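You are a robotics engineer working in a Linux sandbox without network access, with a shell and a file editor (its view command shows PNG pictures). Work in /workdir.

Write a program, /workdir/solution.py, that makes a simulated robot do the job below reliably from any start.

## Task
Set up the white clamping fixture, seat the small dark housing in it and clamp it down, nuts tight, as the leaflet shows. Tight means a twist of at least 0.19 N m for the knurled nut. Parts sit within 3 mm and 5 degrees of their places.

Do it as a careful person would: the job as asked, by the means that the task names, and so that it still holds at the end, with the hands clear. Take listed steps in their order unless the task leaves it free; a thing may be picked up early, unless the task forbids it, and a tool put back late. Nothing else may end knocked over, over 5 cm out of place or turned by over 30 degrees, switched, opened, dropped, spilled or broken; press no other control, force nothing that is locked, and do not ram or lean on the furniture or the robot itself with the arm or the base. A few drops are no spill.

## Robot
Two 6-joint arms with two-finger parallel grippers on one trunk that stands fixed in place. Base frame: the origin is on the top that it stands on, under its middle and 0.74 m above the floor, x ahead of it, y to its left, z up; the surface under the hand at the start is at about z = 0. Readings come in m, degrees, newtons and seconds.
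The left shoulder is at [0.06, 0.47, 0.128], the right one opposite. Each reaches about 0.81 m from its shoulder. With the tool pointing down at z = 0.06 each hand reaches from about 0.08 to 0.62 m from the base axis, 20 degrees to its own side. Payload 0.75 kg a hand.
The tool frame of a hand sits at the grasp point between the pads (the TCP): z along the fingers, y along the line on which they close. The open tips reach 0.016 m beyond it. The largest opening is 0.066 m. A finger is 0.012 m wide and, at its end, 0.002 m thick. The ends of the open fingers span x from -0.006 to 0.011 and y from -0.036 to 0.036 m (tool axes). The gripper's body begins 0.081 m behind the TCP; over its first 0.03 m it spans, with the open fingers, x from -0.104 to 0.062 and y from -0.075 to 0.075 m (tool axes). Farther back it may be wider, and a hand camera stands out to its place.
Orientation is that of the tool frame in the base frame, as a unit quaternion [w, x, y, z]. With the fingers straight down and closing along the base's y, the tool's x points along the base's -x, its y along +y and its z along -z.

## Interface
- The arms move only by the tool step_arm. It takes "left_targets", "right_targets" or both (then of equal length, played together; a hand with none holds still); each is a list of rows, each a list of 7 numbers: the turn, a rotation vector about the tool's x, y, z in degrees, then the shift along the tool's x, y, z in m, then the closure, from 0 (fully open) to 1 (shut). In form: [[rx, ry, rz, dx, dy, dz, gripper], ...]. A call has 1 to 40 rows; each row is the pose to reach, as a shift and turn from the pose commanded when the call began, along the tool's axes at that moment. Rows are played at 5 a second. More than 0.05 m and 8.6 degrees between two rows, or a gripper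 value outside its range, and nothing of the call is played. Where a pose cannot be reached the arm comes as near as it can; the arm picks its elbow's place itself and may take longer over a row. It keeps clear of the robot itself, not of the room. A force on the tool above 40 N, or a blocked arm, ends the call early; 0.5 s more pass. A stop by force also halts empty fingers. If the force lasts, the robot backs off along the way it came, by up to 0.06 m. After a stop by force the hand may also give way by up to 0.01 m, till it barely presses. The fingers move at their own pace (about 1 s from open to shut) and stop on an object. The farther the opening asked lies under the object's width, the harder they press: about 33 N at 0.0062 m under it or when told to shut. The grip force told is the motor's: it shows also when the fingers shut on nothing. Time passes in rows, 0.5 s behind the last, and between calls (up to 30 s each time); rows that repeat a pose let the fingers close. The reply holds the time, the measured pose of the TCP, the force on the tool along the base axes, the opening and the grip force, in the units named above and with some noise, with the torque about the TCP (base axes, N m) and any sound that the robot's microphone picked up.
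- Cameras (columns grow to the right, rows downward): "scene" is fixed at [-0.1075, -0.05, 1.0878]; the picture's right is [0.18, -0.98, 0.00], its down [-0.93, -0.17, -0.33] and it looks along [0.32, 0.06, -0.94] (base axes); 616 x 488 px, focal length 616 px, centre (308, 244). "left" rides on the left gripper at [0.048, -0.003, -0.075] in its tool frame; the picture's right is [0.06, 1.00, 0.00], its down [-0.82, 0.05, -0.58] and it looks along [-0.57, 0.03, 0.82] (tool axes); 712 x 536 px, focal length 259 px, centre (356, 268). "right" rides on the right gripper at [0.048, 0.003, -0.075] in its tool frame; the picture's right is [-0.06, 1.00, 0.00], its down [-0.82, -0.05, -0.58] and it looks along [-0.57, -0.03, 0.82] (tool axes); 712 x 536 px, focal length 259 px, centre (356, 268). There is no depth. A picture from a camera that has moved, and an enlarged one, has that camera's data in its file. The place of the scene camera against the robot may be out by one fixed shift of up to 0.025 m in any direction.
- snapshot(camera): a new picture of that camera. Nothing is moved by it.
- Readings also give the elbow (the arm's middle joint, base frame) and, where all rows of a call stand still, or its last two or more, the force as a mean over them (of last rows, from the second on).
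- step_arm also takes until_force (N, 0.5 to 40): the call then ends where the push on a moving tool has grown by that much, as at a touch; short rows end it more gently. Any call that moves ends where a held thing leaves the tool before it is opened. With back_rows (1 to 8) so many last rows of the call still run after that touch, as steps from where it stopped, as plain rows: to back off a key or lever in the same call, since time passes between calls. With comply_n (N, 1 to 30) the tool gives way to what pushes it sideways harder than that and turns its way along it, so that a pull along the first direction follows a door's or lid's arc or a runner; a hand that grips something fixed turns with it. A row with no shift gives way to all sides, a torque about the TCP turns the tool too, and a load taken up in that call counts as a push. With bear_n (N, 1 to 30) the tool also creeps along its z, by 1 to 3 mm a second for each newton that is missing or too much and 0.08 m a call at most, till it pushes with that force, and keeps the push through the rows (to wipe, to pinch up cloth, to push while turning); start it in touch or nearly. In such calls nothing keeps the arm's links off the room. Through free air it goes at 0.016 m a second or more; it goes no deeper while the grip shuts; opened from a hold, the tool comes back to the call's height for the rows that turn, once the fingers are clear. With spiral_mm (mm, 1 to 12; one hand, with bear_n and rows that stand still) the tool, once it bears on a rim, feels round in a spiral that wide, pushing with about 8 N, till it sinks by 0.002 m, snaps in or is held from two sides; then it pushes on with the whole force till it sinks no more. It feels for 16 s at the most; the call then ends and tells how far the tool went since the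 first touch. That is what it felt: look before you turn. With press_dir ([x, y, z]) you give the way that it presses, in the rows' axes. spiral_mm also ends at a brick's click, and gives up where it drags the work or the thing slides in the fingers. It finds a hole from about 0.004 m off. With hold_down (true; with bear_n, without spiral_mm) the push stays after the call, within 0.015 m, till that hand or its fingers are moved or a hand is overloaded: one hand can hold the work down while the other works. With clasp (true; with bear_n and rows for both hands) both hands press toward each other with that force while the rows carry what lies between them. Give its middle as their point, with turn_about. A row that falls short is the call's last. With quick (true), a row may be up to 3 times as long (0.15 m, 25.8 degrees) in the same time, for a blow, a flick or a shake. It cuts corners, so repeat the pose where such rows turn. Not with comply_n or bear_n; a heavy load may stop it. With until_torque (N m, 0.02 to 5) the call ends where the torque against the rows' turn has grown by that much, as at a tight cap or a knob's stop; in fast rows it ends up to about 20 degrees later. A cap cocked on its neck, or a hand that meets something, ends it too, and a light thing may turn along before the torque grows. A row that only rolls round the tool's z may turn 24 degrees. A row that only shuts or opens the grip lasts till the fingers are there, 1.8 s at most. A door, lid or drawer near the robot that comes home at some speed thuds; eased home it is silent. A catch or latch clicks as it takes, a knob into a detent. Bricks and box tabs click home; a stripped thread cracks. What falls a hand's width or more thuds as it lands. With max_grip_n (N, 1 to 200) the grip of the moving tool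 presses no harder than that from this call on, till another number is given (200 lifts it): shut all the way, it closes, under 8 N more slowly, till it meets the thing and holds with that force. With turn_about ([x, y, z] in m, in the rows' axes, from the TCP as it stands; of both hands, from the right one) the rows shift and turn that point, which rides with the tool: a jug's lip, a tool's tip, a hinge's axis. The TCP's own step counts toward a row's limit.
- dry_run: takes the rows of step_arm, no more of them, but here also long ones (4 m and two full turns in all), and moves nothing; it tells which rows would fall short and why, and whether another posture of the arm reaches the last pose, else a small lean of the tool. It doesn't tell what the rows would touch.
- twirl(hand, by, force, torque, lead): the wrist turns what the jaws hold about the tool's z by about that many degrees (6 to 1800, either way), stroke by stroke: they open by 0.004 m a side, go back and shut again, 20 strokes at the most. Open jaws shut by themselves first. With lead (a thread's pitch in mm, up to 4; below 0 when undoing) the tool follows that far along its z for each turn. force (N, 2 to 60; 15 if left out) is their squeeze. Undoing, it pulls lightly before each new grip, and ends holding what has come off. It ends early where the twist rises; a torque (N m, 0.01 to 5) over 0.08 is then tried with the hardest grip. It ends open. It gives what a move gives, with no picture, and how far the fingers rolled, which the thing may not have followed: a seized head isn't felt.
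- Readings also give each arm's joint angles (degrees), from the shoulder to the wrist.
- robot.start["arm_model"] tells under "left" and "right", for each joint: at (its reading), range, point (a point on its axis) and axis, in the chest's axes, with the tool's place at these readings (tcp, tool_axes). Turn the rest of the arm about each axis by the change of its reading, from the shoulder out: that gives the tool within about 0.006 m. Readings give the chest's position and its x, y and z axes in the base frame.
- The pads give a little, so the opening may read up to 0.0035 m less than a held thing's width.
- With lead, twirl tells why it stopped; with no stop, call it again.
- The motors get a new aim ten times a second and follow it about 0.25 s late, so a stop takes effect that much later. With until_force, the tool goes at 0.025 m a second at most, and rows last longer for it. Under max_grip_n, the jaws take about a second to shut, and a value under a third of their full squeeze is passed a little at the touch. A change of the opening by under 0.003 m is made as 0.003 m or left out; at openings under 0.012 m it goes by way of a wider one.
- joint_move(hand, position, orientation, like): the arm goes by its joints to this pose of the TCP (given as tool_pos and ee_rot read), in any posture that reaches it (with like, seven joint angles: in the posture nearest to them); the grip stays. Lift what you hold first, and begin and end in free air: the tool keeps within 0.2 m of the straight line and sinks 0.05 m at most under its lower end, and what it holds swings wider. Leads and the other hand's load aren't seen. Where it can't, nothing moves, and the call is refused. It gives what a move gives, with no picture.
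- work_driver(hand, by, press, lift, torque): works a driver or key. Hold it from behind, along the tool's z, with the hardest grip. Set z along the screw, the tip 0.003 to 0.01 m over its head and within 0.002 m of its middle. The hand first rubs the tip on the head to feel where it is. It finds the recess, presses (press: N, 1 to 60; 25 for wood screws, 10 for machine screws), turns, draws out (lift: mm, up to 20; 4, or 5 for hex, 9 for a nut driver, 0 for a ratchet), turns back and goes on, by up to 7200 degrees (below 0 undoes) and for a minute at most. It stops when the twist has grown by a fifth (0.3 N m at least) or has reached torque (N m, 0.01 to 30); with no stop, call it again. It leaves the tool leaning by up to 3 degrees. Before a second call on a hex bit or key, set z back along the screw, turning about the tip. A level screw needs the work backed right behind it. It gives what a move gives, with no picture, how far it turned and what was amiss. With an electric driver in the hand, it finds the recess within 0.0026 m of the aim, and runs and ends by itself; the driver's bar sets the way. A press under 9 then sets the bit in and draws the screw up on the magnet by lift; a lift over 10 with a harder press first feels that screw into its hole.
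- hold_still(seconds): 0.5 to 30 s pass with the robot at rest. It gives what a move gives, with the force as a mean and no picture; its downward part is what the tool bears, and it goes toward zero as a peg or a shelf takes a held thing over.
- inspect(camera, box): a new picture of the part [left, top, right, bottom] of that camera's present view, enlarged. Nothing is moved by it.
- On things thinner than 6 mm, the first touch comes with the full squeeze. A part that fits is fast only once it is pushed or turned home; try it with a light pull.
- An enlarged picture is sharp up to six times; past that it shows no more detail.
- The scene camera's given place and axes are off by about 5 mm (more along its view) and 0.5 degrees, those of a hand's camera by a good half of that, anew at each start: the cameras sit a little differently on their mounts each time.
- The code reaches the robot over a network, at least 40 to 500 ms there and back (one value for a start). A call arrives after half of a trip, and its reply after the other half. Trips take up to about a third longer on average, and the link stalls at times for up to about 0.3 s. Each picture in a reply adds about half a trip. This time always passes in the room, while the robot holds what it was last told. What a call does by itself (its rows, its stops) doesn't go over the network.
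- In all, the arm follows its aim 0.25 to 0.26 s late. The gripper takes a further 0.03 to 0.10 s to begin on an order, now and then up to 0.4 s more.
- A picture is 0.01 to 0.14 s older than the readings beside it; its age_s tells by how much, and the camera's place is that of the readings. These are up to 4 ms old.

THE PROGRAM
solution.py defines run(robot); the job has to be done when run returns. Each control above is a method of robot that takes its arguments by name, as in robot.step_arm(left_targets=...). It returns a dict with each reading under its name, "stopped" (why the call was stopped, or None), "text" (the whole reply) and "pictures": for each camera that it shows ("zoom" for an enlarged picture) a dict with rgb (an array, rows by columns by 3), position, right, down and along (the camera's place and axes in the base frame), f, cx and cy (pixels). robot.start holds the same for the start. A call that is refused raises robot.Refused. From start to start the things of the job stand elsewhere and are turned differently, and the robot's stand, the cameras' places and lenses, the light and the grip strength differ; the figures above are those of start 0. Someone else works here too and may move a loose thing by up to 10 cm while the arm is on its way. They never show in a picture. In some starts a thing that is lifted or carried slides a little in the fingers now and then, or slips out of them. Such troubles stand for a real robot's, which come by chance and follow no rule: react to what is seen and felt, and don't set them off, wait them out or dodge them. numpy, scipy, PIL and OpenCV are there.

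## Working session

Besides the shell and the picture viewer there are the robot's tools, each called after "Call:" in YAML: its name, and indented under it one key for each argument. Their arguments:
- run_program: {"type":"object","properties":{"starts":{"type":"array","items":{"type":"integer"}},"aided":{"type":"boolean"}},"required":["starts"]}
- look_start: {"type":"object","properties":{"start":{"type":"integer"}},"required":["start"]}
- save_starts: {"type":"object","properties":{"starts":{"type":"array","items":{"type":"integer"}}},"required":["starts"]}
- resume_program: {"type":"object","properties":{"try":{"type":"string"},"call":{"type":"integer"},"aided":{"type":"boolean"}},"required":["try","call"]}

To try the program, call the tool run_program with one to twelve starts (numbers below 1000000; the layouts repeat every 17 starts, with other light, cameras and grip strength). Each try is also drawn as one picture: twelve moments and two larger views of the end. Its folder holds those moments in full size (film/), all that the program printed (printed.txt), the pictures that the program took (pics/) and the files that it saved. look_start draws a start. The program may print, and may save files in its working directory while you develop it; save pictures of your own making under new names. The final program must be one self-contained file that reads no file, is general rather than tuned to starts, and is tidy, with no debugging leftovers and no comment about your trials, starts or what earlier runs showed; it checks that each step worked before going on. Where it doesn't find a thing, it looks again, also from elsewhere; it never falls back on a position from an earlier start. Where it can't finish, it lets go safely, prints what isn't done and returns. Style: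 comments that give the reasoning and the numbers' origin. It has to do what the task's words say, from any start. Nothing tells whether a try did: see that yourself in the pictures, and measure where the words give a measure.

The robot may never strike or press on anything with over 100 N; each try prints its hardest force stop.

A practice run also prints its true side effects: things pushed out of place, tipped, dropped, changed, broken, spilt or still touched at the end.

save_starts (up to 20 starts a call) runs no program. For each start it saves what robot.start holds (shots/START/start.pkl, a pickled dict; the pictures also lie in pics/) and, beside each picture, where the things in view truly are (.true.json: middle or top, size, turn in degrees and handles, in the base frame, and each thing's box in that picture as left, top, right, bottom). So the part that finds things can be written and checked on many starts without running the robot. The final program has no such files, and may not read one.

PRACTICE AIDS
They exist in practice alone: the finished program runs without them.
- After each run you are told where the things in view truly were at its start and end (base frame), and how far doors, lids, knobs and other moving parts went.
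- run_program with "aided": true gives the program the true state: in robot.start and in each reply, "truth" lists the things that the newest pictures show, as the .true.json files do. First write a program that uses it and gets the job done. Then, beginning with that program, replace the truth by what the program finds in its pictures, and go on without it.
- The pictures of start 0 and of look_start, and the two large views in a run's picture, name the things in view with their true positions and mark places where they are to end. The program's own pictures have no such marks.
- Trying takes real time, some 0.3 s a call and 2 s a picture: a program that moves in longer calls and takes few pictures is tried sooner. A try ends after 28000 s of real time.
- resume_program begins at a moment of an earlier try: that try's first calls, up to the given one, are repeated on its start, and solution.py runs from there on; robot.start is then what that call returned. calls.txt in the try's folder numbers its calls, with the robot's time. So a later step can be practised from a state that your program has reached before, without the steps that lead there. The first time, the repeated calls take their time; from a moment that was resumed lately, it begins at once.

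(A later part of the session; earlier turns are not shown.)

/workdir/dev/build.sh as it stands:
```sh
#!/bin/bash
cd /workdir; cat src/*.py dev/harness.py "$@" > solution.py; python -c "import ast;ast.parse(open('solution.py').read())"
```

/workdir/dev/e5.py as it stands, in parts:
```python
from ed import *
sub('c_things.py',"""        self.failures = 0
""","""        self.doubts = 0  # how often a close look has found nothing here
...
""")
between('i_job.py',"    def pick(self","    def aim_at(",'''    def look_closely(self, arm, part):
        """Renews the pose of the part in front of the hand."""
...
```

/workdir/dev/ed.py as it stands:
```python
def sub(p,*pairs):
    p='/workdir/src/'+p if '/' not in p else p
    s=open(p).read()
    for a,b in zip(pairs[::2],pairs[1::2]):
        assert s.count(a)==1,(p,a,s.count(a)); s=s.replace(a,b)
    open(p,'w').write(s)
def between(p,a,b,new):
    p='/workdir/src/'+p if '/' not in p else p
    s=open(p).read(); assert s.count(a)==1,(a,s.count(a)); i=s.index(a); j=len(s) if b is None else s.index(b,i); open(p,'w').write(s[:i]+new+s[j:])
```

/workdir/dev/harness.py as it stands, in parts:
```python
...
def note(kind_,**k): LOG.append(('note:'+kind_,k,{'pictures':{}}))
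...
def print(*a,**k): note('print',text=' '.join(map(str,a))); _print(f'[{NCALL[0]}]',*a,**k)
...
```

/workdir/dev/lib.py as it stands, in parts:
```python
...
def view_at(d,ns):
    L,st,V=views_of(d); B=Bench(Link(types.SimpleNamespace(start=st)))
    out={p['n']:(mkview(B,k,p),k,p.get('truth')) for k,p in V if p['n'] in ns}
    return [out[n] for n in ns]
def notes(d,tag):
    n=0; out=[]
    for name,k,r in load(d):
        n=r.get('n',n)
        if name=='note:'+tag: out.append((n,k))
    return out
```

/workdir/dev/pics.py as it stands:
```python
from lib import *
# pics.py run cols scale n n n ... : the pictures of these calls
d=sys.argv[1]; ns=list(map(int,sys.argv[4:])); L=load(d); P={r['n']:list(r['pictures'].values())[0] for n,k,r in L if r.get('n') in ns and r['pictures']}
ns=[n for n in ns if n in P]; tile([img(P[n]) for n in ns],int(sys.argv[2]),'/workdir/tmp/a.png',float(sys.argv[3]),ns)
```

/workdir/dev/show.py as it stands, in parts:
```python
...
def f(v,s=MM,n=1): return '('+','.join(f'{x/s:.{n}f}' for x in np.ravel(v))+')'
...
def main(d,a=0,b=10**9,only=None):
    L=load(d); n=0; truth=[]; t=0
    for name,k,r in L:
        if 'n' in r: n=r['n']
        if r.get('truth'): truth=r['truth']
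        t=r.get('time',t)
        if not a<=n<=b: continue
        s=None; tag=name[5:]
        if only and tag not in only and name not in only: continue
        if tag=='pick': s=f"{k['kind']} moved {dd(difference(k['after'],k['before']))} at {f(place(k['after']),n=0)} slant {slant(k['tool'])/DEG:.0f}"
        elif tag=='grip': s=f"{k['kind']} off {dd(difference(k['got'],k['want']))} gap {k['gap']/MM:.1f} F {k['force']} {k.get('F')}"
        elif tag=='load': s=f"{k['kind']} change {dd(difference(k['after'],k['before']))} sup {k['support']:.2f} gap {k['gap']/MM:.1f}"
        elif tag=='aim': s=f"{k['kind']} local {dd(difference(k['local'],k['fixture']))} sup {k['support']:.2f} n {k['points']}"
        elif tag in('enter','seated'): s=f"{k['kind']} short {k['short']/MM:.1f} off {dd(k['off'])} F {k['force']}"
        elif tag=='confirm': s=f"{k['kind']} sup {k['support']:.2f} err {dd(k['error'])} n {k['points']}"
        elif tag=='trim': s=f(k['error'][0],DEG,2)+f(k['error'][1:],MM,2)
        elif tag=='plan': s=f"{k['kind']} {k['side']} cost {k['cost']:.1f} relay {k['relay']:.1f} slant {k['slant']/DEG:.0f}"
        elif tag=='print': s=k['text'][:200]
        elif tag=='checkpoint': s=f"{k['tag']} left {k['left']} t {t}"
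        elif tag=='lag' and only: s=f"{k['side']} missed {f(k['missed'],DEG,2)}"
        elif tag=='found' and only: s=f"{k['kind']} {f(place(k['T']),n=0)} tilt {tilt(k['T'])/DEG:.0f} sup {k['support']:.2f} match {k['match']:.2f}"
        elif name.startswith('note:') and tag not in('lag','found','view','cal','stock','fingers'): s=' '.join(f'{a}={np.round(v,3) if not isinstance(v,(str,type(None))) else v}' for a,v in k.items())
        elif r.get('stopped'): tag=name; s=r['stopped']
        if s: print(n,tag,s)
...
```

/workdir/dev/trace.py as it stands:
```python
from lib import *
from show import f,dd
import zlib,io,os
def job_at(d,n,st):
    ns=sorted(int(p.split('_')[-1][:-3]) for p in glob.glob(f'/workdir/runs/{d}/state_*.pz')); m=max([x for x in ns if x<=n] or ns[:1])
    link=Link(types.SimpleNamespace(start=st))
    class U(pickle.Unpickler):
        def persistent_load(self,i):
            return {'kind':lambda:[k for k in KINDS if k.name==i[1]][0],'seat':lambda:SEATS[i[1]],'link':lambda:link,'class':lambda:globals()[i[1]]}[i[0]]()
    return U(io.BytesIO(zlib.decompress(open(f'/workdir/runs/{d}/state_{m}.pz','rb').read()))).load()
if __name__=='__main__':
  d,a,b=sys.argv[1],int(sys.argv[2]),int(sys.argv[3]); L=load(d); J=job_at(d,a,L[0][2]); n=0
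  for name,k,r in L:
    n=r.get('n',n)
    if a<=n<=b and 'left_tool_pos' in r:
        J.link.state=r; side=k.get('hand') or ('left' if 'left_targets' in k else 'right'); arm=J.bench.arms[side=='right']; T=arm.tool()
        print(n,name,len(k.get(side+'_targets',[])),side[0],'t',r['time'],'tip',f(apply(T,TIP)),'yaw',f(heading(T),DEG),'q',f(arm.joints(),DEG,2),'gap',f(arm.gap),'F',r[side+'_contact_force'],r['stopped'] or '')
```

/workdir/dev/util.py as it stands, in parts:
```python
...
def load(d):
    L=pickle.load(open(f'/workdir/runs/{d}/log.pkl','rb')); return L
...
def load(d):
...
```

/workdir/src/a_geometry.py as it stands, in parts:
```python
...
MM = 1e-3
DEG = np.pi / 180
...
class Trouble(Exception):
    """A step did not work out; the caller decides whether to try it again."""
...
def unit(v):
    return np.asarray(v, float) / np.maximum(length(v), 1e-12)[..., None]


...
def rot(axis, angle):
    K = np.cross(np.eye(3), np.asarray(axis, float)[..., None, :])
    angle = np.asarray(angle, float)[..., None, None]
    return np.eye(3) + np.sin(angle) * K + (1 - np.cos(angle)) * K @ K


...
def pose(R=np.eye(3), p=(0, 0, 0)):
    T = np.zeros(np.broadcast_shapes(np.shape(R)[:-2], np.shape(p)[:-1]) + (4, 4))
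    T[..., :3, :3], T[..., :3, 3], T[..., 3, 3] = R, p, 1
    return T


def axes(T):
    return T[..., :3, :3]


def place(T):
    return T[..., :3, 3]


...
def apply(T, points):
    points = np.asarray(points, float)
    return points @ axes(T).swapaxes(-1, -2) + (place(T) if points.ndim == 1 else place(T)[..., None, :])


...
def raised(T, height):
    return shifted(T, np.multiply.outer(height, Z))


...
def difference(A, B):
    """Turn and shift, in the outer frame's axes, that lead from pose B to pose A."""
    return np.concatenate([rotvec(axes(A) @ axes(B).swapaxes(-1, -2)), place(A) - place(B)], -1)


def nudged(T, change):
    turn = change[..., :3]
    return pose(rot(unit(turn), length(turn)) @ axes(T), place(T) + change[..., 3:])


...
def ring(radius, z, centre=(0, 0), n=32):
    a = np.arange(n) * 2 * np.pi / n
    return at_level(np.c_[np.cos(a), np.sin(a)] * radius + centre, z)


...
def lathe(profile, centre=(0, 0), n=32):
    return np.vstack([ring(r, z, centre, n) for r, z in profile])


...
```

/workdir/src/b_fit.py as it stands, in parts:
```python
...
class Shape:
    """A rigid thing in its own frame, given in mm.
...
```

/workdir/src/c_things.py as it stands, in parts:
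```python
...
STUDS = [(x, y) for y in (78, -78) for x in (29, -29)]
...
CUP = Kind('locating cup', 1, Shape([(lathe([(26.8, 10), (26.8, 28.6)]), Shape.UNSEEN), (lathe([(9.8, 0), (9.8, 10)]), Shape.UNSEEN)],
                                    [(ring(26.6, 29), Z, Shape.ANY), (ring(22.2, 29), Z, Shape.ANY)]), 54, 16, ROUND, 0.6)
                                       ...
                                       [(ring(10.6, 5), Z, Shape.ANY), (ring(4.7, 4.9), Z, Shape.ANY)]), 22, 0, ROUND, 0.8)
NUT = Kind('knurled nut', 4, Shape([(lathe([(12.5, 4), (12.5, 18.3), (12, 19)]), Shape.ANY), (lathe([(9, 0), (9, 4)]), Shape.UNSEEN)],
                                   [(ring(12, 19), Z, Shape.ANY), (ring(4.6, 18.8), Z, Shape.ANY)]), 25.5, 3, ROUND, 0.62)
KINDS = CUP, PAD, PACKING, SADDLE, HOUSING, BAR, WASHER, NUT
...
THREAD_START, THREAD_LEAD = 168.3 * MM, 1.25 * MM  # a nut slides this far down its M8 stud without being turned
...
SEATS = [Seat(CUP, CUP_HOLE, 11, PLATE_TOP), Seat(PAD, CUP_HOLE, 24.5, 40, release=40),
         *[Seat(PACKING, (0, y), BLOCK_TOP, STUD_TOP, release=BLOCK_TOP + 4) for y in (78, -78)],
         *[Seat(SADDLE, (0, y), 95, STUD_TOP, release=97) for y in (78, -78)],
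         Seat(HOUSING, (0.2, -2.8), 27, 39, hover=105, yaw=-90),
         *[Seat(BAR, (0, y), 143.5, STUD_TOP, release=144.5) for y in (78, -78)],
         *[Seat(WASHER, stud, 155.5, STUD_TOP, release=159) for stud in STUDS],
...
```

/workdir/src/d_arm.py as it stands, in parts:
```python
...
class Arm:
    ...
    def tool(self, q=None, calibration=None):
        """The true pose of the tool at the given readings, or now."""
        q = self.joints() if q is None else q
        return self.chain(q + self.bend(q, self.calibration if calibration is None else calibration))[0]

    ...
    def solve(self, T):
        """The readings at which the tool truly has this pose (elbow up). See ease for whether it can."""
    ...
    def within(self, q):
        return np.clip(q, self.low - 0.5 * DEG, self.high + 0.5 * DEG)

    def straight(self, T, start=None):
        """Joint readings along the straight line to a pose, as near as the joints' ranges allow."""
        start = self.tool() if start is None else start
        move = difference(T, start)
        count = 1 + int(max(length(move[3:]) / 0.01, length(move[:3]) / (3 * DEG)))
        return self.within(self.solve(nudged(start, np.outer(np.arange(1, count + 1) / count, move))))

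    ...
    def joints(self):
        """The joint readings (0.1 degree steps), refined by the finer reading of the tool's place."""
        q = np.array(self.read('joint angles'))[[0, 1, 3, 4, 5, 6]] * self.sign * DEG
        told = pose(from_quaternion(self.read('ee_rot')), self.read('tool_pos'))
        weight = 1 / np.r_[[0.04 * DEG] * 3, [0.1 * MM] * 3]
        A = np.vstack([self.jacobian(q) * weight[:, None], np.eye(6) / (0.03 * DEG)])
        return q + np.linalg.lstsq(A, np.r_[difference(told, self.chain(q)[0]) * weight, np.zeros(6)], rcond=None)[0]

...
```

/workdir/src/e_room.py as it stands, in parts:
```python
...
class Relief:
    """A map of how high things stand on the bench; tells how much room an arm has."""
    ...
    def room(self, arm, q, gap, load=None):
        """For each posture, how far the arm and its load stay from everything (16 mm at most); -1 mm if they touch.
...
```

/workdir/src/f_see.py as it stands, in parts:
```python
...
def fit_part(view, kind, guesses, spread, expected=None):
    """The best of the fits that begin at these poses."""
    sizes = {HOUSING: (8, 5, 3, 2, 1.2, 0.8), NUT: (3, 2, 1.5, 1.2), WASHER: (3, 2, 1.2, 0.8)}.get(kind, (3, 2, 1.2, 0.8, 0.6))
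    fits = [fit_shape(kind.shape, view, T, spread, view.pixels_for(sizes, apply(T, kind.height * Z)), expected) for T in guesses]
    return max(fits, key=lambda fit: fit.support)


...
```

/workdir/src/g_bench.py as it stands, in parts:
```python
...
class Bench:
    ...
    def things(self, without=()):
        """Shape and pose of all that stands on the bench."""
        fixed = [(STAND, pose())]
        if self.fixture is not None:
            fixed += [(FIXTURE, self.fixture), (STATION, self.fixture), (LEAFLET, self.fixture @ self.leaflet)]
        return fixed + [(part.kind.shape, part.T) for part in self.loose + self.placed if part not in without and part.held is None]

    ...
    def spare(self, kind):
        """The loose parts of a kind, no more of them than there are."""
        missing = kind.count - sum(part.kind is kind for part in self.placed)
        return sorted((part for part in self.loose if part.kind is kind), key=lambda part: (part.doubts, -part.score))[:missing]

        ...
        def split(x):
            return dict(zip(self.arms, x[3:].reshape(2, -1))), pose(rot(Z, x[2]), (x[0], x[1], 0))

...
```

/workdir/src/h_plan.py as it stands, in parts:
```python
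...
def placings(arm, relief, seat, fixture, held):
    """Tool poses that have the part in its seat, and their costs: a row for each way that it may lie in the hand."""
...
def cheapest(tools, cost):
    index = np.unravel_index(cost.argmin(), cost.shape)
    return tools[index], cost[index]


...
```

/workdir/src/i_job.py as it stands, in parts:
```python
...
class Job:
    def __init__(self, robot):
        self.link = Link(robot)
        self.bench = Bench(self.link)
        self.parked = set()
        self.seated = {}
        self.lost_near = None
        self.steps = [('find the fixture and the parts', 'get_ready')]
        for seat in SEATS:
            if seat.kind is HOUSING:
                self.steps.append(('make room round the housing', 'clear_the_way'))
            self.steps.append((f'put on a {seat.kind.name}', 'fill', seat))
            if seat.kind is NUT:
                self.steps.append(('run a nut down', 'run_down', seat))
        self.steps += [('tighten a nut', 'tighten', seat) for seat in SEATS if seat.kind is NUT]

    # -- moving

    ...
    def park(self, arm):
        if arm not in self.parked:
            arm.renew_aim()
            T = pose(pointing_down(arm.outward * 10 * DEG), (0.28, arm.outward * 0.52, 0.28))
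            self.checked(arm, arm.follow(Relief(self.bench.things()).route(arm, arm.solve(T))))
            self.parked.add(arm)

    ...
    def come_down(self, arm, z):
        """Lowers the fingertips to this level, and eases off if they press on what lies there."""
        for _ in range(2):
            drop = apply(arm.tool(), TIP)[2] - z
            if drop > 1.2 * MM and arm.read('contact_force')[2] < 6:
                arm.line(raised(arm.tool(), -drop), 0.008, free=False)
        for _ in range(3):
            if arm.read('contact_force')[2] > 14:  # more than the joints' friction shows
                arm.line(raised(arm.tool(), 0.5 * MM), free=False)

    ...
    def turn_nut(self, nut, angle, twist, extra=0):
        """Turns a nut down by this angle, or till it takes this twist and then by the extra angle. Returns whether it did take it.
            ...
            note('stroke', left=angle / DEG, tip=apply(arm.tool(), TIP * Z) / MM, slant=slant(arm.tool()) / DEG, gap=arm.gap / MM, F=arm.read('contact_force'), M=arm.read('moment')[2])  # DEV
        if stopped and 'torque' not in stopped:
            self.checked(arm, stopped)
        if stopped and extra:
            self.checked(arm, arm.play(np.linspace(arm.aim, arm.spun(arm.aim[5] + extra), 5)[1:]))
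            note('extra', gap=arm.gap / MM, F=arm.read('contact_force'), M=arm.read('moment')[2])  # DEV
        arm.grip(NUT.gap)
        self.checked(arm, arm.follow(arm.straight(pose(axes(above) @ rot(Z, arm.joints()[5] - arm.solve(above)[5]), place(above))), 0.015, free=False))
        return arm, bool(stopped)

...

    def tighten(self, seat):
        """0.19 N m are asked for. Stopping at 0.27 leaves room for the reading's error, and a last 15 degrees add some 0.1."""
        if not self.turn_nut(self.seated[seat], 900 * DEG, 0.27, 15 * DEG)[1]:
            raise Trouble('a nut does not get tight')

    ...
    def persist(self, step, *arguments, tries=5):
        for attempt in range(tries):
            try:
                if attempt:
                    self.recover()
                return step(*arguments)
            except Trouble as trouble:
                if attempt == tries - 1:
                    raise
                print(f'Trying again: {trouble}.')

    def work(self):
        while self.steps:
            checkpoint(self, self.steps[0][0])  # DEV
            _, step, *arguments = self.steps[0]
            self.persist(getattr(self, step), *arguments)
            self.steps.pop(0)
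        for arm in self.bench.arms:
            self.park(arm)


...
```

```bash
cd /workdir/dev; sed -i "s/(str,type(None))/(str,bool,type(None))/" show.py; python show.py 017_start9 482 720 confirm enter nut print extra stroke| cut -c1-130 | awk '!/stroke/ || NR%3==0'; cat > t21.py <<'E'
from lib import *
d=sys.argv[1]; a,b=map(int,sys.argv[2:4]); last=None
for name,k,r in load(d):
    if a<=r.get('n',-1)<=b and r.get('truth'):
        s=[(t['name'].split()[-1],*[round(x*1e3) for x in t['centre']],round(t['yaw'])) for t in r['truth'] if any(w in t['name'] for w in sys.argv[4:]) and t['centre'][2]>.1]
        if s!=last and s: print(r['n'],s)
        last=s
E
python t21.py 017_start9 455 600 nut | cut -c1-150; python pics.py 017_start9 4 0.55 297 322 350 398 440 462 486 508 535 563 604 643
```

```text
486 confirm knurled nut sup 0.90 err (3.1,-0.5,-0.1)(0.0,-0.3,2.6) n 512
486 nut z=160.003 seen=162.575 tight=False
493 stroke left=422.702 tip=[395.159 -83.953 163.885] slant=0.359 gap=25.0 F=[-1.9 -3.2 -2.2] M=0.05
502 confirm knurled nut sup 0.92 err (2.1,0.3,-1.3)(0.3,-0.5,0.5) n 512
502 nut z=160.002 seen=160.467 tight=False
520 enter knurled nut short 1.6 off (0.2,0.3,-0.2)(-0.1,-1.0,8.6) F [0.4, -1.7, -1.7]
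525 confirm knurled nut sup 0.94 err (1.8,0.8,-2.0)(0.4,-1.0,2.8) n 520
535 stroke left=2296.552 tip=[337.171 -83.057 164.347] slant=0.183 gap=23.2 F=[-0.9 -1.6  0. ] M=0.17
542 confirm knurled nut sup 0.93 err (-0.3,-1.1,0.3)(0.4,-0.4,0.7) n 505
542 nut z=164.727 seen=165.424 tight=True
553 confirm knurled nut sup 0.90 err (0.7,3.8,-1.5)(1.0,-0.4,3.6) n 521
553 nut z=164.574 seen=168.125 tight=True
563 confirm knurled nut sup 0.95 err (0.4,-0.2,2.0)(0.2,0.2,-2.3) n 496
563 nut z=168.099 seen=165.753 tight=True
563 print Trying again: a nut does not go down.
578 confirm knurled nut sup 0.94 err (-0.3,3.7,-0.0)(0.6,0.2,2.6) n 521
578 nut z=165.684 seen=168.275 tight=True
591 confirm knurled nut sup 0.86 err (-1.0,6.4,-0.1)(0.2,-0.2,0.3) n 515
591 nut z=168.172 seen=168.445 tight=True
604 confirm knurled nut sup 0.93 err (0.1,4.0,-2.8)(0.5,0.0,-0.3) n 510
604 nut z=168.057 seen=167.77 tight=True
604 print Trying again: a nut does not go down.
612 stroke left=3146.884 tip=[340.311 -83.513 166.32 ] slant=0.614 gap=23.7 F=[3.1 3.1 0.3] M=-0.06
617 confirm knurled nut sup 0.87 err (1.0,4.3,1.7)(0.7,0.1,0.8) n 514
617 nut z=167.927 seen=168.681 tight=True
626 stroke left=3106.586 tip=[339.387 -83.642 166.141] slant=0.411 gap=23.4 F=[ 1.4  1.7 -0.2] M=-0.12
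631 confirm knurled nut sup 0.89 err (1.0,4.4,0.0)(0.6,-0.1,1.2) n 519
631 nut z=167.787 seen=169.018 tight=True
638 stroke left=3098.478 tip=[335.662 -84.602 165.238] slant=0.452 gap=25.1 F=[-0.5 -0.5 -0.4] M=-0.1
643 confirm knurled nut sup 0.94 err (-0.2,-0.6,-3.8)(0.3,-0.2,-2.1) n 495
643 nut z=167.759 seen=165.665 tight=True
643 print Trying again: a nut does not go down.
655 confirm knurled nut sup 0.89 err (-0.5,-0.5,-3.6)(0.5,0.1,0.5) n 510
655 nut z=165.636 seen=166.157 tight=True
668 confirm knurled nut sup 0.91 err (-1.3,1.0,-1.5)(0.8,0.1,2.3) n 518
668 nut z=165.606 seen=167.937 tight=True
675 print Trying again: the right arm stopped: stopped in row 6 (right hand): the held thing left the tool; the commanded pose is 
684 stroke left=3025.599 tip=[341.766 -80.617 165.238] slant=1.397 gap=23.2 F=[5.5 7.1 0. ] M=-0.2
689 confirm knurled nut sup 0.92 err (-0.1,-0.9,2.6)(0.5,0.1,-1.0) n 505
689 nut z=167.506 seen=166.474 tight=True
698 stroke left=3020.37 tip=[338.735 -82.601 166.299] slant=0.401 gap=23.4 F=[ 0.5  1.4 -0.5] M=-0.1
703 confirm knurled nut sup 0.95 err (0.6,-0.5,3.0)(0.6,0.3,-1.3) n 498
703 nut z=167.487 seen=166.235 tight=True
709 stroke left=3010.764 tip=[337.67  -83.627 168.099] slant=0.298 gap=23.5 F=[-0.1 -0.6 -1. ] M=-0.32
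714 confirm knurled nut sup 0.94 err (0.2,-0.6,-1.4)(0.4,0.3,-1.3) n 500
714 nut z=167.454 seen=166.178 tight=True
714 print Not done: a nut does not go down.
514 [('nut', 342, -84, 198, -83)]
517 [('nut', 343, -82, 189, -84)]
518 [('nut', 341, -83, 189, -84)]
520 [('nut', 341, -83, 178, -83)]
530 [('nut', 341, -83, 178, -81)]
531 [('nut', 341, -83, 176, -37)]
533 [('nut', 341, -83, 175, 8)]
534 [('nut', 341, -83, 175, 11)]
535 [('nut', 341, -83, 174, 55)]
537 [('nut', 341, -83, 174, -14)]
548 [('nut', 341, -83, 174, -30)]
558 [('nut', 341, -83, 174, -41)]
572 [('nut', 341, -83, 174, -40)]
573 [('nut', 341, -83, 174, -50)]
574 [('nut', 341, -83, 174, -49)]
586 [('nut', 341, -83, 174, -52)]
599 [('nut', 341, -83, 174, -58)]
```

View /workdir/tmp/a.png

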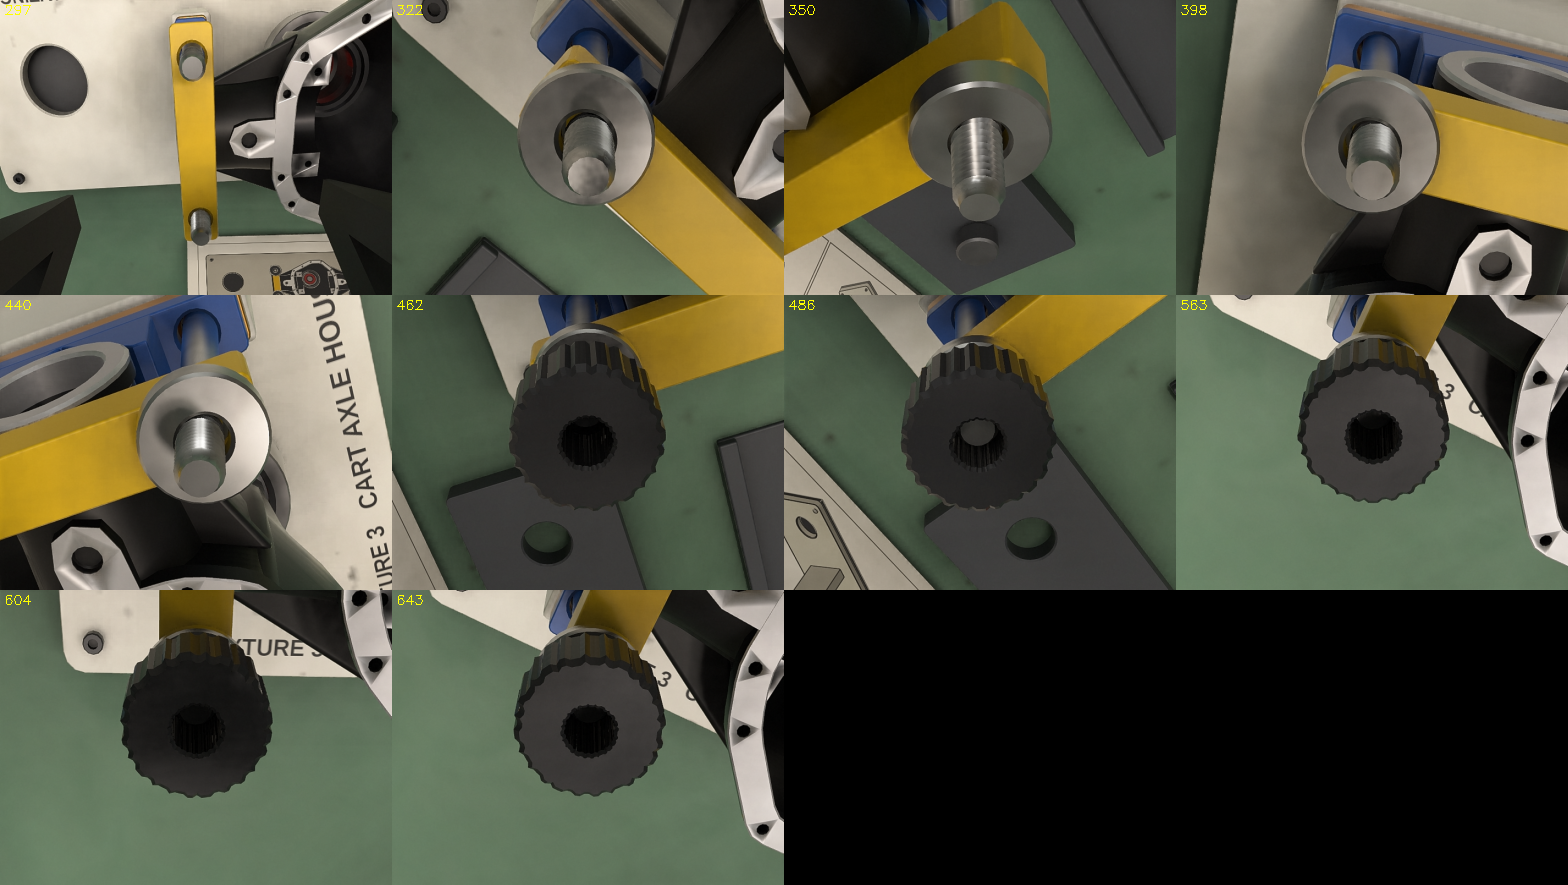

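```bash
cd /workdir/dev; cat > t22.py <<'E'
from lib import *
from trace import job_at
from show import f,dd
d='017_start3'; L=load(d); J=job_at(d,41,L[0][2]); B=J.bench
J.link.state=[r for n,k,r in L if r.get('n')==49][0]
A=B.arms[0]; part=B.spare(CUP)[0]; A.part=part; part.held=notes(d,'load')[0][1]['after']
R=Relief(B.things()); T,c=cheapest(*placings(A,R,SEATS[0],B.fixture,part.held[None])); T=raised(T,SEATS[0].hover)
end=A.within(A.solve(T)); print(c,f(place(T)),f(end,DEG),f(A.joints(),DEG),B.leaflet[:3,3])
load_=apply(part.held,part.kind.shape.skin)
print(R.room(A,np.array([A.joints(),end]),A.gap,load_))
up=A.straight(raised(T,.2),T); print(R.room(A,up,A.gap,load_)/MM); print(f(place(A.tool(up))[:,0],n=0),f(up[:,2],DEG,0))
for p in B.loose: print(p.kind.name,f(place(p.T),n=0))
E
python t22.py
```

```text
1.3764283380789457 (357.3,-63.5,65.7) (-62.3,56.2,30.3,3.2,84.3,160.0) (-68.9,4.3,119.5,1.4,65.0,4.1) [ 0.127  0.075 -0.001]
[0.016 0.006]
[ 6.  6.  6.  2.  2.  2.  0.  0.  6. 10.  6.  6.  6.  6.  6.  4.  2.  0. -1. -1.]
(357,357,356,347,346,345,344,343,341,340,339,338,336,335,333,332,330,329,327,326) (27,24,20,20,20,20,20,20,20,20,20,20,20,20,20,20,20,20,20,20)
clamp bar (244,-109,0)
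knurled nut (229,-203,0)
knurled nut (179,-179,0)
vee saddle (229,-26,0)
knurled nut (213,-315,0)
knurled nut (92,-116,0)
clamp bar (171,96,0)
locating cup (172,197,0)
vee saddle (109,292,0)
housing (374,-295,1)
thick washer (386,79,0)
packing piece (323,228,0)
packing piece (340,138,8)
thick washer (426,309,0)
nose pad (448,197,22)
thick washer (374,283,0)
thick washer (497,299,0)
```

```bash
cd /workdir/dev; cat > t23.py <<'E'
from lib import *
from trace import job_at
d='017_start9'; L=load(d); F=job_at(d,500,L[0][2]).bench.fixture
ns={462:(0,168.3),486:(0,160),502:(0,157.4),525:(1,168.3),542:(1,164.7),563:(1,164.5),604:(1,164.4)}
V=view_at(d,list(ns))
for rk,rt,rb,h in ((12.5,12,4.6,19),(12.9,12.4,4.6,19),(12.9,12.4,4.8,19),(13,12.7,4.8,19),(12.5,12,4.6,20),(12.8,12.3,4.7,20)):
    NUT.shape=Shape([(lathe([(rk, 4), (rk, h-.7), (rt, h)]), Shape.ANY), (lathe([(9, 0), (9, 4)]), Shape.UNSEEN)],[(ring(rt, h), Z, Shape.ANY), (ring(rb, h-.2), Z, Shape.ANY)])
    out=[]
    for (v,k,tr),(i,z) in zip(V,ns.values()):
        G=F@pose(p=np.r_[STUDS[i],z]*MM); f=fit_part(v,NUT,[G],[.02,.02,.01,.002,.002,.006]); out.append([*difference(f.T,G)[3:]/MM,f.support])
    out=np.array(out); print(rk,rt,rb,h,out[:,2].round(1),np.hypot(out[:,0],out[:,1]).round(1),out[:,3].mean().round(2))
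E
python t23.py
```

```text
Traceback (most recent call last):
  File "/workdir/dev/t23.py", line 5, in <module>
    V=view_at(d,list(ns))
  File "/workdir/dev/lib.py", line 50, in view_at
    L,st,V=views_of(d); B=Bench(Link(types.SimpleNamespace(start=st)))
                          ~~~~~^^^^^^^^^^^^^^^^^^^^^^^^^^^^^^^^^^^^^^^
  File "/workdir/src/g_bench.py", line 10, in __init__
    self.arms = [Arm(link, side) for side in ('left', 'right')]
                 ~~~^^^^^^^^^^^^
  File "/workdir/src/d_arm.py", line 50, in __init__
    self.shoulder = np.round(np.array(start['arm_model'][side]['point'][1]) + start['chest position'], 3)
                                      ~~~~~^^^^^^^^^^^^^
KeyError: 'arm_model'
```

```bash
cd /workdir/dev; python - <<'E'
from lib import *
L=load('017_start9'); print([(n,list(r.keys())[:4]) for n,k,r in L[:4]])
E
```

```text
[('note:checkpoint', ['pictures']), ('start', ['stopped', 'text', 'time', 'left_tool_pos']), ('joint_move', ['stopped', 'text', 'time', 'left_tool_pos']), ('step_arm', ['stopped', 'text', 'time', 'left_tool_pos'])]
```

```bash
cd /workdir/dev; cat >> util.py <<'E'
_load=load
def load(d):
    L=_load(d); i=[n for n,k,r in L].index('start'); return [L[i]]+L[:i]+L[i+1:]
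E
python t23.py
```

```text
12.5 12 4.6 19 [5.9 2.5 4.5 2.9 0.8 1.3 3.7] [3.  0.3 0.6 1.1 0.6 0.4 0.5] 0.91
12.9 12.4 4.6 19 [ 2.9 -0.6 -0.3 -0.4 -2.2 -2.   0.2] [1.8 1.  1.7 0.  0.6 0.9 0.7] 0.92
12.9 12.4 4.8 19 [ 2.4 -0.8  1.  -0.7 -2.5 -2.2  0.1] [1.7 1.1 1.  0.1 0.7 1.  0.7] 0.92
13 12.7 4.8 19 [ 0.9 -2.4 -0.6 -2.3 -4.  -1.6 -1.2] [1.1 1.7 1.6 0.7 1.2 1.  1.3] 0.91
12.5 12 4.6 20 [ 4.3  1.1  1.9  1.8 -0.8 -0.1  2.9] [2.5 0.3 0.4 0.8 0.1 0.1 0.1] 0.92
12.8 12.3 4.7 20 [ 1.8 -1.2 -0.6 -0.9 -3.2 -2.7  0.1] [1.6 1.2 0.7 0.2 0.8 1.  0.8] 0.92
```

```bash
cd /workdir/dev; cat > e6.py <<'E'
from ed import *
sub('c_things.py',"lathe([(12.5, 4), (12.5, 18.3), (12, 19)])","lathe([(12.9, 4), (12.9, 18.3), (12.4, 19)])","ring(12, 19)","ring(12.4, 19)")
sub('d_arm.py',"""    def straight(self, T, start=None):""","""    def stretch(self, T):
        \"\"\"Readings for a stack of poses. To get to a place that is too far, the tool leans outward as much as it has to.\"\"\"
        q = self.solve(T)
        far = q[:, 2] < self.low[2]
        if far.any():
            across = unit(np.cross(place(T[far]) - self.shoulder, Z))
            lean = np.zeros(far.sum())
            for step in 20 * DEG / 2 ** np.arange(10):
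                q[far] = self.solve(pose(rot(across, lean) @ axes(T[far]), place(T[far])))
                lean = np.clip(lean + np.where(q[far, 2] < self.low[2], step, -step), 0, None)
        return self.within(q)

    def straight(self, T, start=None):""",
"return self.within(self.solve(nudged(start, np.outer(np.arange(1, count + 1) / count, move))))","return self.stretch(nudged(start, np.outer(np.arange(1, count + 1) / count, move)))")
between('i_job.py',"        for _ in range(3):\n            way = nut","    def tighten(",'''        # The turns are counted from the thread's start; that tells the nut's height better than a picture from above.
        tight = self.turn_nut(nut, 2 * np.pi * (nut.T[2, 3] - level + 3 * MM * second) / THREAD_LEAD, 0.22)
        note('nut', z=nut.T[2, 3] / MM, tight=tight)  # DEV
        if nut.T[2, 3] > level + 2 * MM or second and not tight:
            raise Trouble('a nut does not go down as it should')

''')
sub('i_job.py',"return arm, bool(stopped)","return bool(stopped)","0.27, 15 * DEG)[1]:","0.27, 15 * DEG):",
"""    except Trouble as trouble:
        print(f'Not done: {trouble}.')
""","""    except Trouble as trouble:
        job.give_up(trouble)
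""",
"""    def work(self):""","""    def give_up(self, trouble):
        print(f'Giving up: {trouble}. Not done:', '; '.join(step[0] for step in self.steps) + '.')
        for step in (self.recover, self.withdraw):
            try:
                self.persist(step, tries=2)
            except Trouble as trouble:
                print(f'The hands are not clear: {trouble}.')

    def withdraw(self):
        for arm in self.bench.arms:
            self.park(arm)

    def work(self):""",
"""            self.steps.pop(0)
        for arm in self.bench.arms:
            self.park(arm)
""","""            self.steps.pop(0)
""",
"""for seat in SEATS if seat.kind is NUT]
""","""for seat in SEATS if seat.kind is NUT]
        self.steps.append(('take the hands away', 'withdraw'))
""")
E
python e6.py; python t22.py | head -5; cd ..; dev/build.sh
```

```text
1.3764283380789457 (357.3,-63.5,65.7) (-62.3,56.2,30.3,3.2,84.3,160.0) (-68.9,4.3,119.5,1.4,65.0,4.1) [ 0.127  0.075 -0.001]
[0.016 0.006]
[ 6.  6.  6.  6. 10. 16. 16. 16. 16. 16. 16. 16. 16. 16. 16. 16. 16. 16. 16. 16.]
(357,357,357,357,357,357,357,357,357,357,357,357,357,357,357,357,357,357,357,357) (27,24,20,20,21,20,20,20,20,20,21,20,20,20,20,20,20,20,20,20)
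clamp bar (244,-109,0)
```

Call:
run_program:
  starts: [3,13,1,5]
  aided: true

```text
start 3: the program ran to its end; ended at 404 s after 210 calls; force stops 0; side effects: none; picture: runs/018_start3/film.png
truly, at the start (base frame, m): locating cup middle [0.174, 0.196, 0.015], turned 34.0 degrees; nose pad middle [0.45, 0.195, 0.024], turned -90.0 degrees; small axle housing middle [0.374, -0.298, 0.06], turned -34.0 degrees; brass packing piece middle [0.342, 0.136, 0.011], turned -75.0 degrees; vee saddle middle [0.23, -0.028, 0.012], turned -122.0 degrees; clamp bar middle [0.173, 0.095, 0.006], turned 141.0 degrees; brass packing piece middle [0.325, 0.226, 0.003], turned -68.0 degrees; vee saddle middle [0.112, 0.291, 0.012], turned 19.0 degrees; clamp bar middle [0.245, -0.11, 0.006], turned -98.0 degrees; thick washer middle [0.376, 0.282, 0.003], turned 111.0 degrees; thick washer middle [0.499, 0.297, 0.003], turned -152.0 degrees; thick washer middle [0.387, 0.077, 0.003], turned 4.0 degrees; thick washer middle [0.429, 0.307, 0.003], turned -132.0 degrees; knurled nut middle [0.229, -0.204, 0.01], turned 18.0 degrees; knurled nut middle [0.179, -0.18, 0.01], turned 179.0 degrees; knurled nut middle [0.212, -0.316, 0.01], turned 67.0 degrees
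truly, at the end (base frame, m): locating cup middle [0.362, -0.07, 0.026], turned -117.0 degrees; nose pad middle [0.454, 0.18, 0.021], turned -97.0 degrees; small axle housing middle [0.374, -0.298, 0.06], turned -34.0 degrees; brass packing piece middle [0.342, 0.136, 0.011], turned -75.0 degrees; vee saddle middle [0.23, -0.028, 0.012], turned -122.0 degrees; clamp bar middle [0.173, 0.095, 0.006], turned 141.0 degrees; brass packing piece middle [0.325, 0.226, 0.003], turned -68.0 degrees; vee saddle middle [0.112, 0.291, 0.012], turned 19.0 degrees; clamp bar middle [0.245, -0.11, 0.006], turned -98.0 degrees; thick washer middle [0.376, 0.282, 0.003], turned 111.0 degrees; thick washer middle [0.499, 0.297, 0.003], turned -152.0 degrees; thick washer middle [0.387, 0.077, 0.003], turned 4.0 degrees; thick washer middle [0.429, 0.307, 0.003], turned -132.0 degrees; knurled nut middle [0.229, -0.204, 0.01], turned 18.0 degrees; knurled nut middle [0.179, -0.18, 0.01], turned 179.0 degrees; knurled nut middle [0.212, -0.316, 0.01], turned 67.0 degrees
[79] Trying again: the fingers shut to 35 mm on the nose pad.
[84] Trying again: the nose pad is not where it was seen.
[91] Trying again: the nose pad is not where it was seen.
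[149] Trying again: the nose pad is not where it was seen.
[207] Giving up: the nose pad is not where it was seen. Not done: put on a nose pad; put on a packing piece; put on a packing piece; put on a vee saddle; put on a vee saddle; make room round the housing; put on a housing; put on a clamp bar; put on a clamp bar; put on a thick washer; put on a thick washer; put on a thick washer; put on a thick washer; put on a knurled nut; run a nut down; put on a knurled nut; run a nut down; put on a knurled nut; run a nut down; put on a knurled nut; run a nut down; tighten a nut; tighten a nut; tighten a nut; tighten a nut; take the hands away.

start 13: the program ran to its end; ended at 464 s after 246 calls; force stops 0; side effects: none; picture: runs/018_start13/film.png
truly, at the start (base frame, m): locating cup middle [0.153, 0.169, 0.015], turned -116.0 degrees; nose pad middle [0.45, 0.295, 0.024], turned -90.0 degrees; small axle housing middle [0.367, -0.203, 0.06], turned 11.0 degrees; brass packing piece middle [0.353, 0.22, 0.011], turned -76.0 degrees; vee saddle middle [0.207, 0.432, 0.012], turned -80.0 degrees; clamp bar middle [0.193, -0.164, 0.006], turned 122.0 degrees; brass packing piece middle [0.294, 0.32, 0.003], turned -108.0 degrees; vee saddle middle [0.332, 0.405, 0.012], turned 58.0 degrees; clamp bar middle [0.221, 0.027, 0.006], turned -147.0 degrees; thick washer middle [0.238, 0.161, 0.003], turned -63.0 degrees; thick washer middle [0.067, 0.215, 0.003], turned -99.0 degrees; thick washer middle [0.07, 0.318, 0.003], turned -143.0 degrees; thick washer middle [0.235, 0.113, 0.003], turned 142.0 degrees; knurled nut middle [0.395, 0.322, 0.01], turned -87.0 degrees; knurled nut middle [0.142, 0.077, 0.01], turned -81.0 degrees; knurled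 nut middle [0.479, 0.098, 0.01], turned -132.0 degrees
truly, at the end (base frame, m): locating cup middle [0.362, 0.031, 0.026], turned -58.0 degrees; nose pad middle [0.453, 0.283, 0.021], turned -85.0 degrees; small axle housing middle [0.367, -0.203, 0.06], turned 11.0 degrees; brass packing piece middle [0.353, 0.22, 0.011], turned -76.0 degrees; vee saddle middle [0.207, 0.432, 0.012], turned -80.0 degrees; clamp bar middle [0.193, -0.164, 0.006], turned 122.0 degrees; brass packing piece middle [0.294, 0.32, 0.003], turned -108.0 degrees; vee saddle middle [0.332, 0.405, 0.012], turned 58.0 degrees; clamp bar middle [0.221, 0.027, 0.006], turned -147.0 degrees; thick washer middle [0.238, 0.161, 0.003], turned -63.0 degrees; thick washer middle [0.067, 0.215, 0.003], turned -99.0 degrees; thick washer middle [0.07, 0.318, 0.003], turned -143.0 degrees; thick washer middle [0.235, 0.113, 0.003], turned 142.0 degrees; knurled nut middle [0.395, 0.322, 0.01], turned -87.0 degrees; knurled nut middle [0.142, 0.077, 0.01], turned -81.0 degrees; knurled nut middle [0.479, 0.098, 0.01], turned -132.0 degrees
[70] Trying again: the fingers shut to 35 mm on the nose pad.
[75] Trying again: the nose pad is not where it was seen.
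[131] Trying again: the nose pad is not where it was seen.
[187] Trying again: the nose pad is not where it was seen.
[243] Giving up: the nose pad is not where it was seen. Not done: put on a nose pad; put on a packing piece; put on a packing piece; put on a vee saddle; put on a vee saddle; make room round the housing; put on a housing; put on a clamp bar; put on a clamp bar; put on a thick washer; put on a thick washer; put on a thick washer; put on a thick washer; put on a knurled nut; run a nut down; put on a knurled nut; run a nut down; put on a knurled nut; run a nut down; put on a knurled nut; run a nut down; tighten a nut; tighten a nut; tighten a nut; tighten a nut; take the hands away.

start 1: the program ran to its end; ended at 638 s after 348 calls; force stops 0; side effects: none; picture: runs/018_start1/film.png
truly, at the start (base frame, m): locating cup middle [0.113, 0.151, 0.015], turned 89.0 degrees; nose pad middle [0.35, 0.095, 0.024], turned -90.0 degrees; small axle housing middle [0.259, -0.322, 0.068], turned 0.0 degrees; brass packing piece middle [0.25, 0.019, 0.011], turned -105.0 degrees; vee saddle middle [0.236, 0.236, 0.012], turned 103.0 degrees; clamp bar middle [0.373, -0.186, 0.006], turned 1.0 degrees; brass packing piece middle [0.243, 0.085, 0.011], turned -87.0 degrees; vee saddle middle [0.025, 0.12, 0.012], turned 154.0 degrees; clamp bar middle [-0.002, -0.338, 0.006], turned -83.0 degrees; thick washer middle [0.101, 0.058, 0.003], turned 10.0 degrees; thick washer middle [0.248, 0.144, 0.003], turned 126.0 degrees; thick washer middle [0.121, -0.219, 0.003], turned -73.0 degrees; thick washer middle [0.151, -0.091, 0.003], turned -44.0 degrees; knurled nut middle [0.005, -0.129, 0.01], turned 161.0 degrees; knurled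 nut middle [0.359, 0.197, 0.01], turned -126.0 degrees; knurled nut middle [0.152, -0.159, 0.01], turned 44.0 degrees
truly, at the end (base frame, m): locating cup middle [0.262, -0.169, 0.026], turned -77.0 degrees; nose pad middle [0.262, -0.17, 0.025], turned -22.0 degrees; small axle housing middle [0.27, -0.163, 0.087], turned -90.0 degrees; brass packing piece middle [0.27, -0.083, 0.092], turned -90.0 degrees; vee saddle middle [0.269, -0.083, 0.107], turned -90.0 degrees; clamp bar middle [0.27, -0.083, 0.149], turned 90.0 degrees; brass packing piece middle [0.27, -0.239, 0.092], turned -90.0 degrees; vee saddle middle [0.27, -0.239, 0.107], turned 90.0 degrees; clamp bar middle [-0.002, -0.338, 0.006], turned -83.0 degrees; thick washer middle [0.101, 0.058, 0.003], turned 10.0 degrees; thick washer middle [0.248, 0.144, 0.003], turned 126.0 degrees; thick washer middle [0.121, -0.219, 0.003], turned -73.0 degrees; thick washer middle [0.151, -0.091, 0.003], turned -44.0 degrees; knurled nut middle [0.005, -0.129, 0.01], turned 161.0 degrees; knurled nut middle [0.359, 0.197, 0.01], turned -126.0 degrees; knurled nut middle [0.152, -0.159, 0.01], turned 44.0 degrees
[320] Trying again: the right arm stopped: row 13 (row 13: the arm would meet the robot's body; short by 0.013 m and 0.0 degrees).
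[326] Trying again: the right arm stopped: row 4 (row 4: the arm would meet the robot's body; short by 0.004 m and 0.0 degrees).
[332] Trying again: the right arm stopped: row 3 (row 3: the arm would meet the robot's body; short by 0.005 m and 0.0 degrees).
[338] Trying again: the right arm stopped: row 4 (row 4: the arm would meet the robot's body; short by 0.006 m and 0.0 degrees).
[344] Giving up: the right arm stopped: row 3 (row 3: the arm would meet the robot's body; short by 0.005 m and 0.0 degrees). Not done: put on a clamp bar; put on a thick washer; put on a thick washer; put on a thick washer; put on a thick washer; put on a knurled nut; run a nut down; put on a knurled nut; run a nut down; put on a knurled nut; run a nut down; put on a knurled nut; run a nut down; tighten a nut; tighten a nut; tighten a nut; tighten a nut; take the hands away.

start 5: the program ran to its end; ended at 312 s after 159 calls; force stops 0; side effects: none; picture: runs/018_start5/film.png
truly, at the start (base frame, m): locating cup middle [0.224, 0.228, 0.015], turned -108.0 degrees; nose pad middle [0.45, 0.145, 0.024], turned -90.0 degrees; small axle housing middle [0.359, -0.272, 0.068], turned 0.0 degrees; brass packing piece middle [0.352, 0.077, 0.011], turned -80.0 degrees; vee saddle middle [0.43, 0.245, 0.012], turned -89.0 degrees; clamp bar middle [0.121, -0.285, 0.006], turned -106.0 degrees; brass packing piece middle [0.345, 0.159, 0.007], turned -85.0 degrees; vee saddle middle [0.153, 0.127, 0.012], turned -139.0 degrees; clamp bar middle [0.248, -0.107, 0.006], turned -169.0 degrees; thick washer middle [0.24, 0.054, 0.003], turned 94.0 degrees; thick washer middle [0.313, 0.293, 0.003], turned 9.0 degrees; thick washer middle [0.234, -0.021, 0.003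], turned 64.0 degrees; thick washer middle [0.187, 0.34, 0.003], turned 0.0 degrees; knurled nut middle [0.117, -0.175, 0.01], turned 75.0 degrees; knurled nut middle [0.476, -0.181, 0.01], turned 152.0 degrees; knurled nut middle [0.496, -0.088, 0.01], turned 42.0 degrees
truly, at the end (base frame, m): locating cup middle [0.362, -0.12, 0.026], turned -152.0 degrees; nose pad middle [0.362, -0.119, 0.026], turned 113.0 degrees; small axle housing middle [0.359, -0.272, 0.068], turned 0.0 degrees; brass packing piece middle [0.37, -0.033, 0.092], turned -90.0 degrees; vee saddle middle [0.43, 0.245, 0.012], turned -89.0 degrees; clamp bar middle [0.121, -0.285, 0.006], turned -106.0 degrees; brass packing piece middle [0.345, 0.159, 0.007], turned -85.0 degrees; vee saddle middle [0.153, 0.127, 0.012], turned -139.0 degrees; clamp bar middle [0.248, -0.107, 0.006], turned -169.0 degrees; thick washer middle [0.24, 0.054, 0.003], turned 94.0 degrees; thick washer middle [0.313, 0.293, 0.003], turned 9.0 degrees; thick washer middle [0.234, -0.021, 0.003], turned 64.0 degrees; thick washer middle [0.187, 0.34, 0.003], turned 0.0 degrees; knurled nut middle [0.117, -0.175, 0.01], turned 75.0 degrees; knurled nut middle [0.476, -0.181, 0.01], turned 152.0 degrees; knurled nut middle [0.496, -0.088, 0.01], turned 42.0 degrees
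[148] Trying again: no way to bring a packing piece to its place.
[150] Trying again: no way to bring a packing piece to its place.
[152] Trying again: no way to bring a packing piece to its place.
[154] Trying again: no way to bring a packing piece to its place.
[156] Giving up: no way to bring a packing piece to its place. Not done: put on a packing piece; put on a vee saddle; put on a vee saddle; make room round the housing; put on a housing; put on a clamp bar; put on a clamp bar; put on a thick washer; put on a thick washer; put on a thick washer; put on a thick washer; put on a knurled nut; run a nut down; put on a knurled nut; run a nut down; put on a knurled nut; run a nut down; put on a knurled nut; run a nut down; tighten a nut; tighten a nut; tighten a nut; tighten a nut; take the hands away.
```

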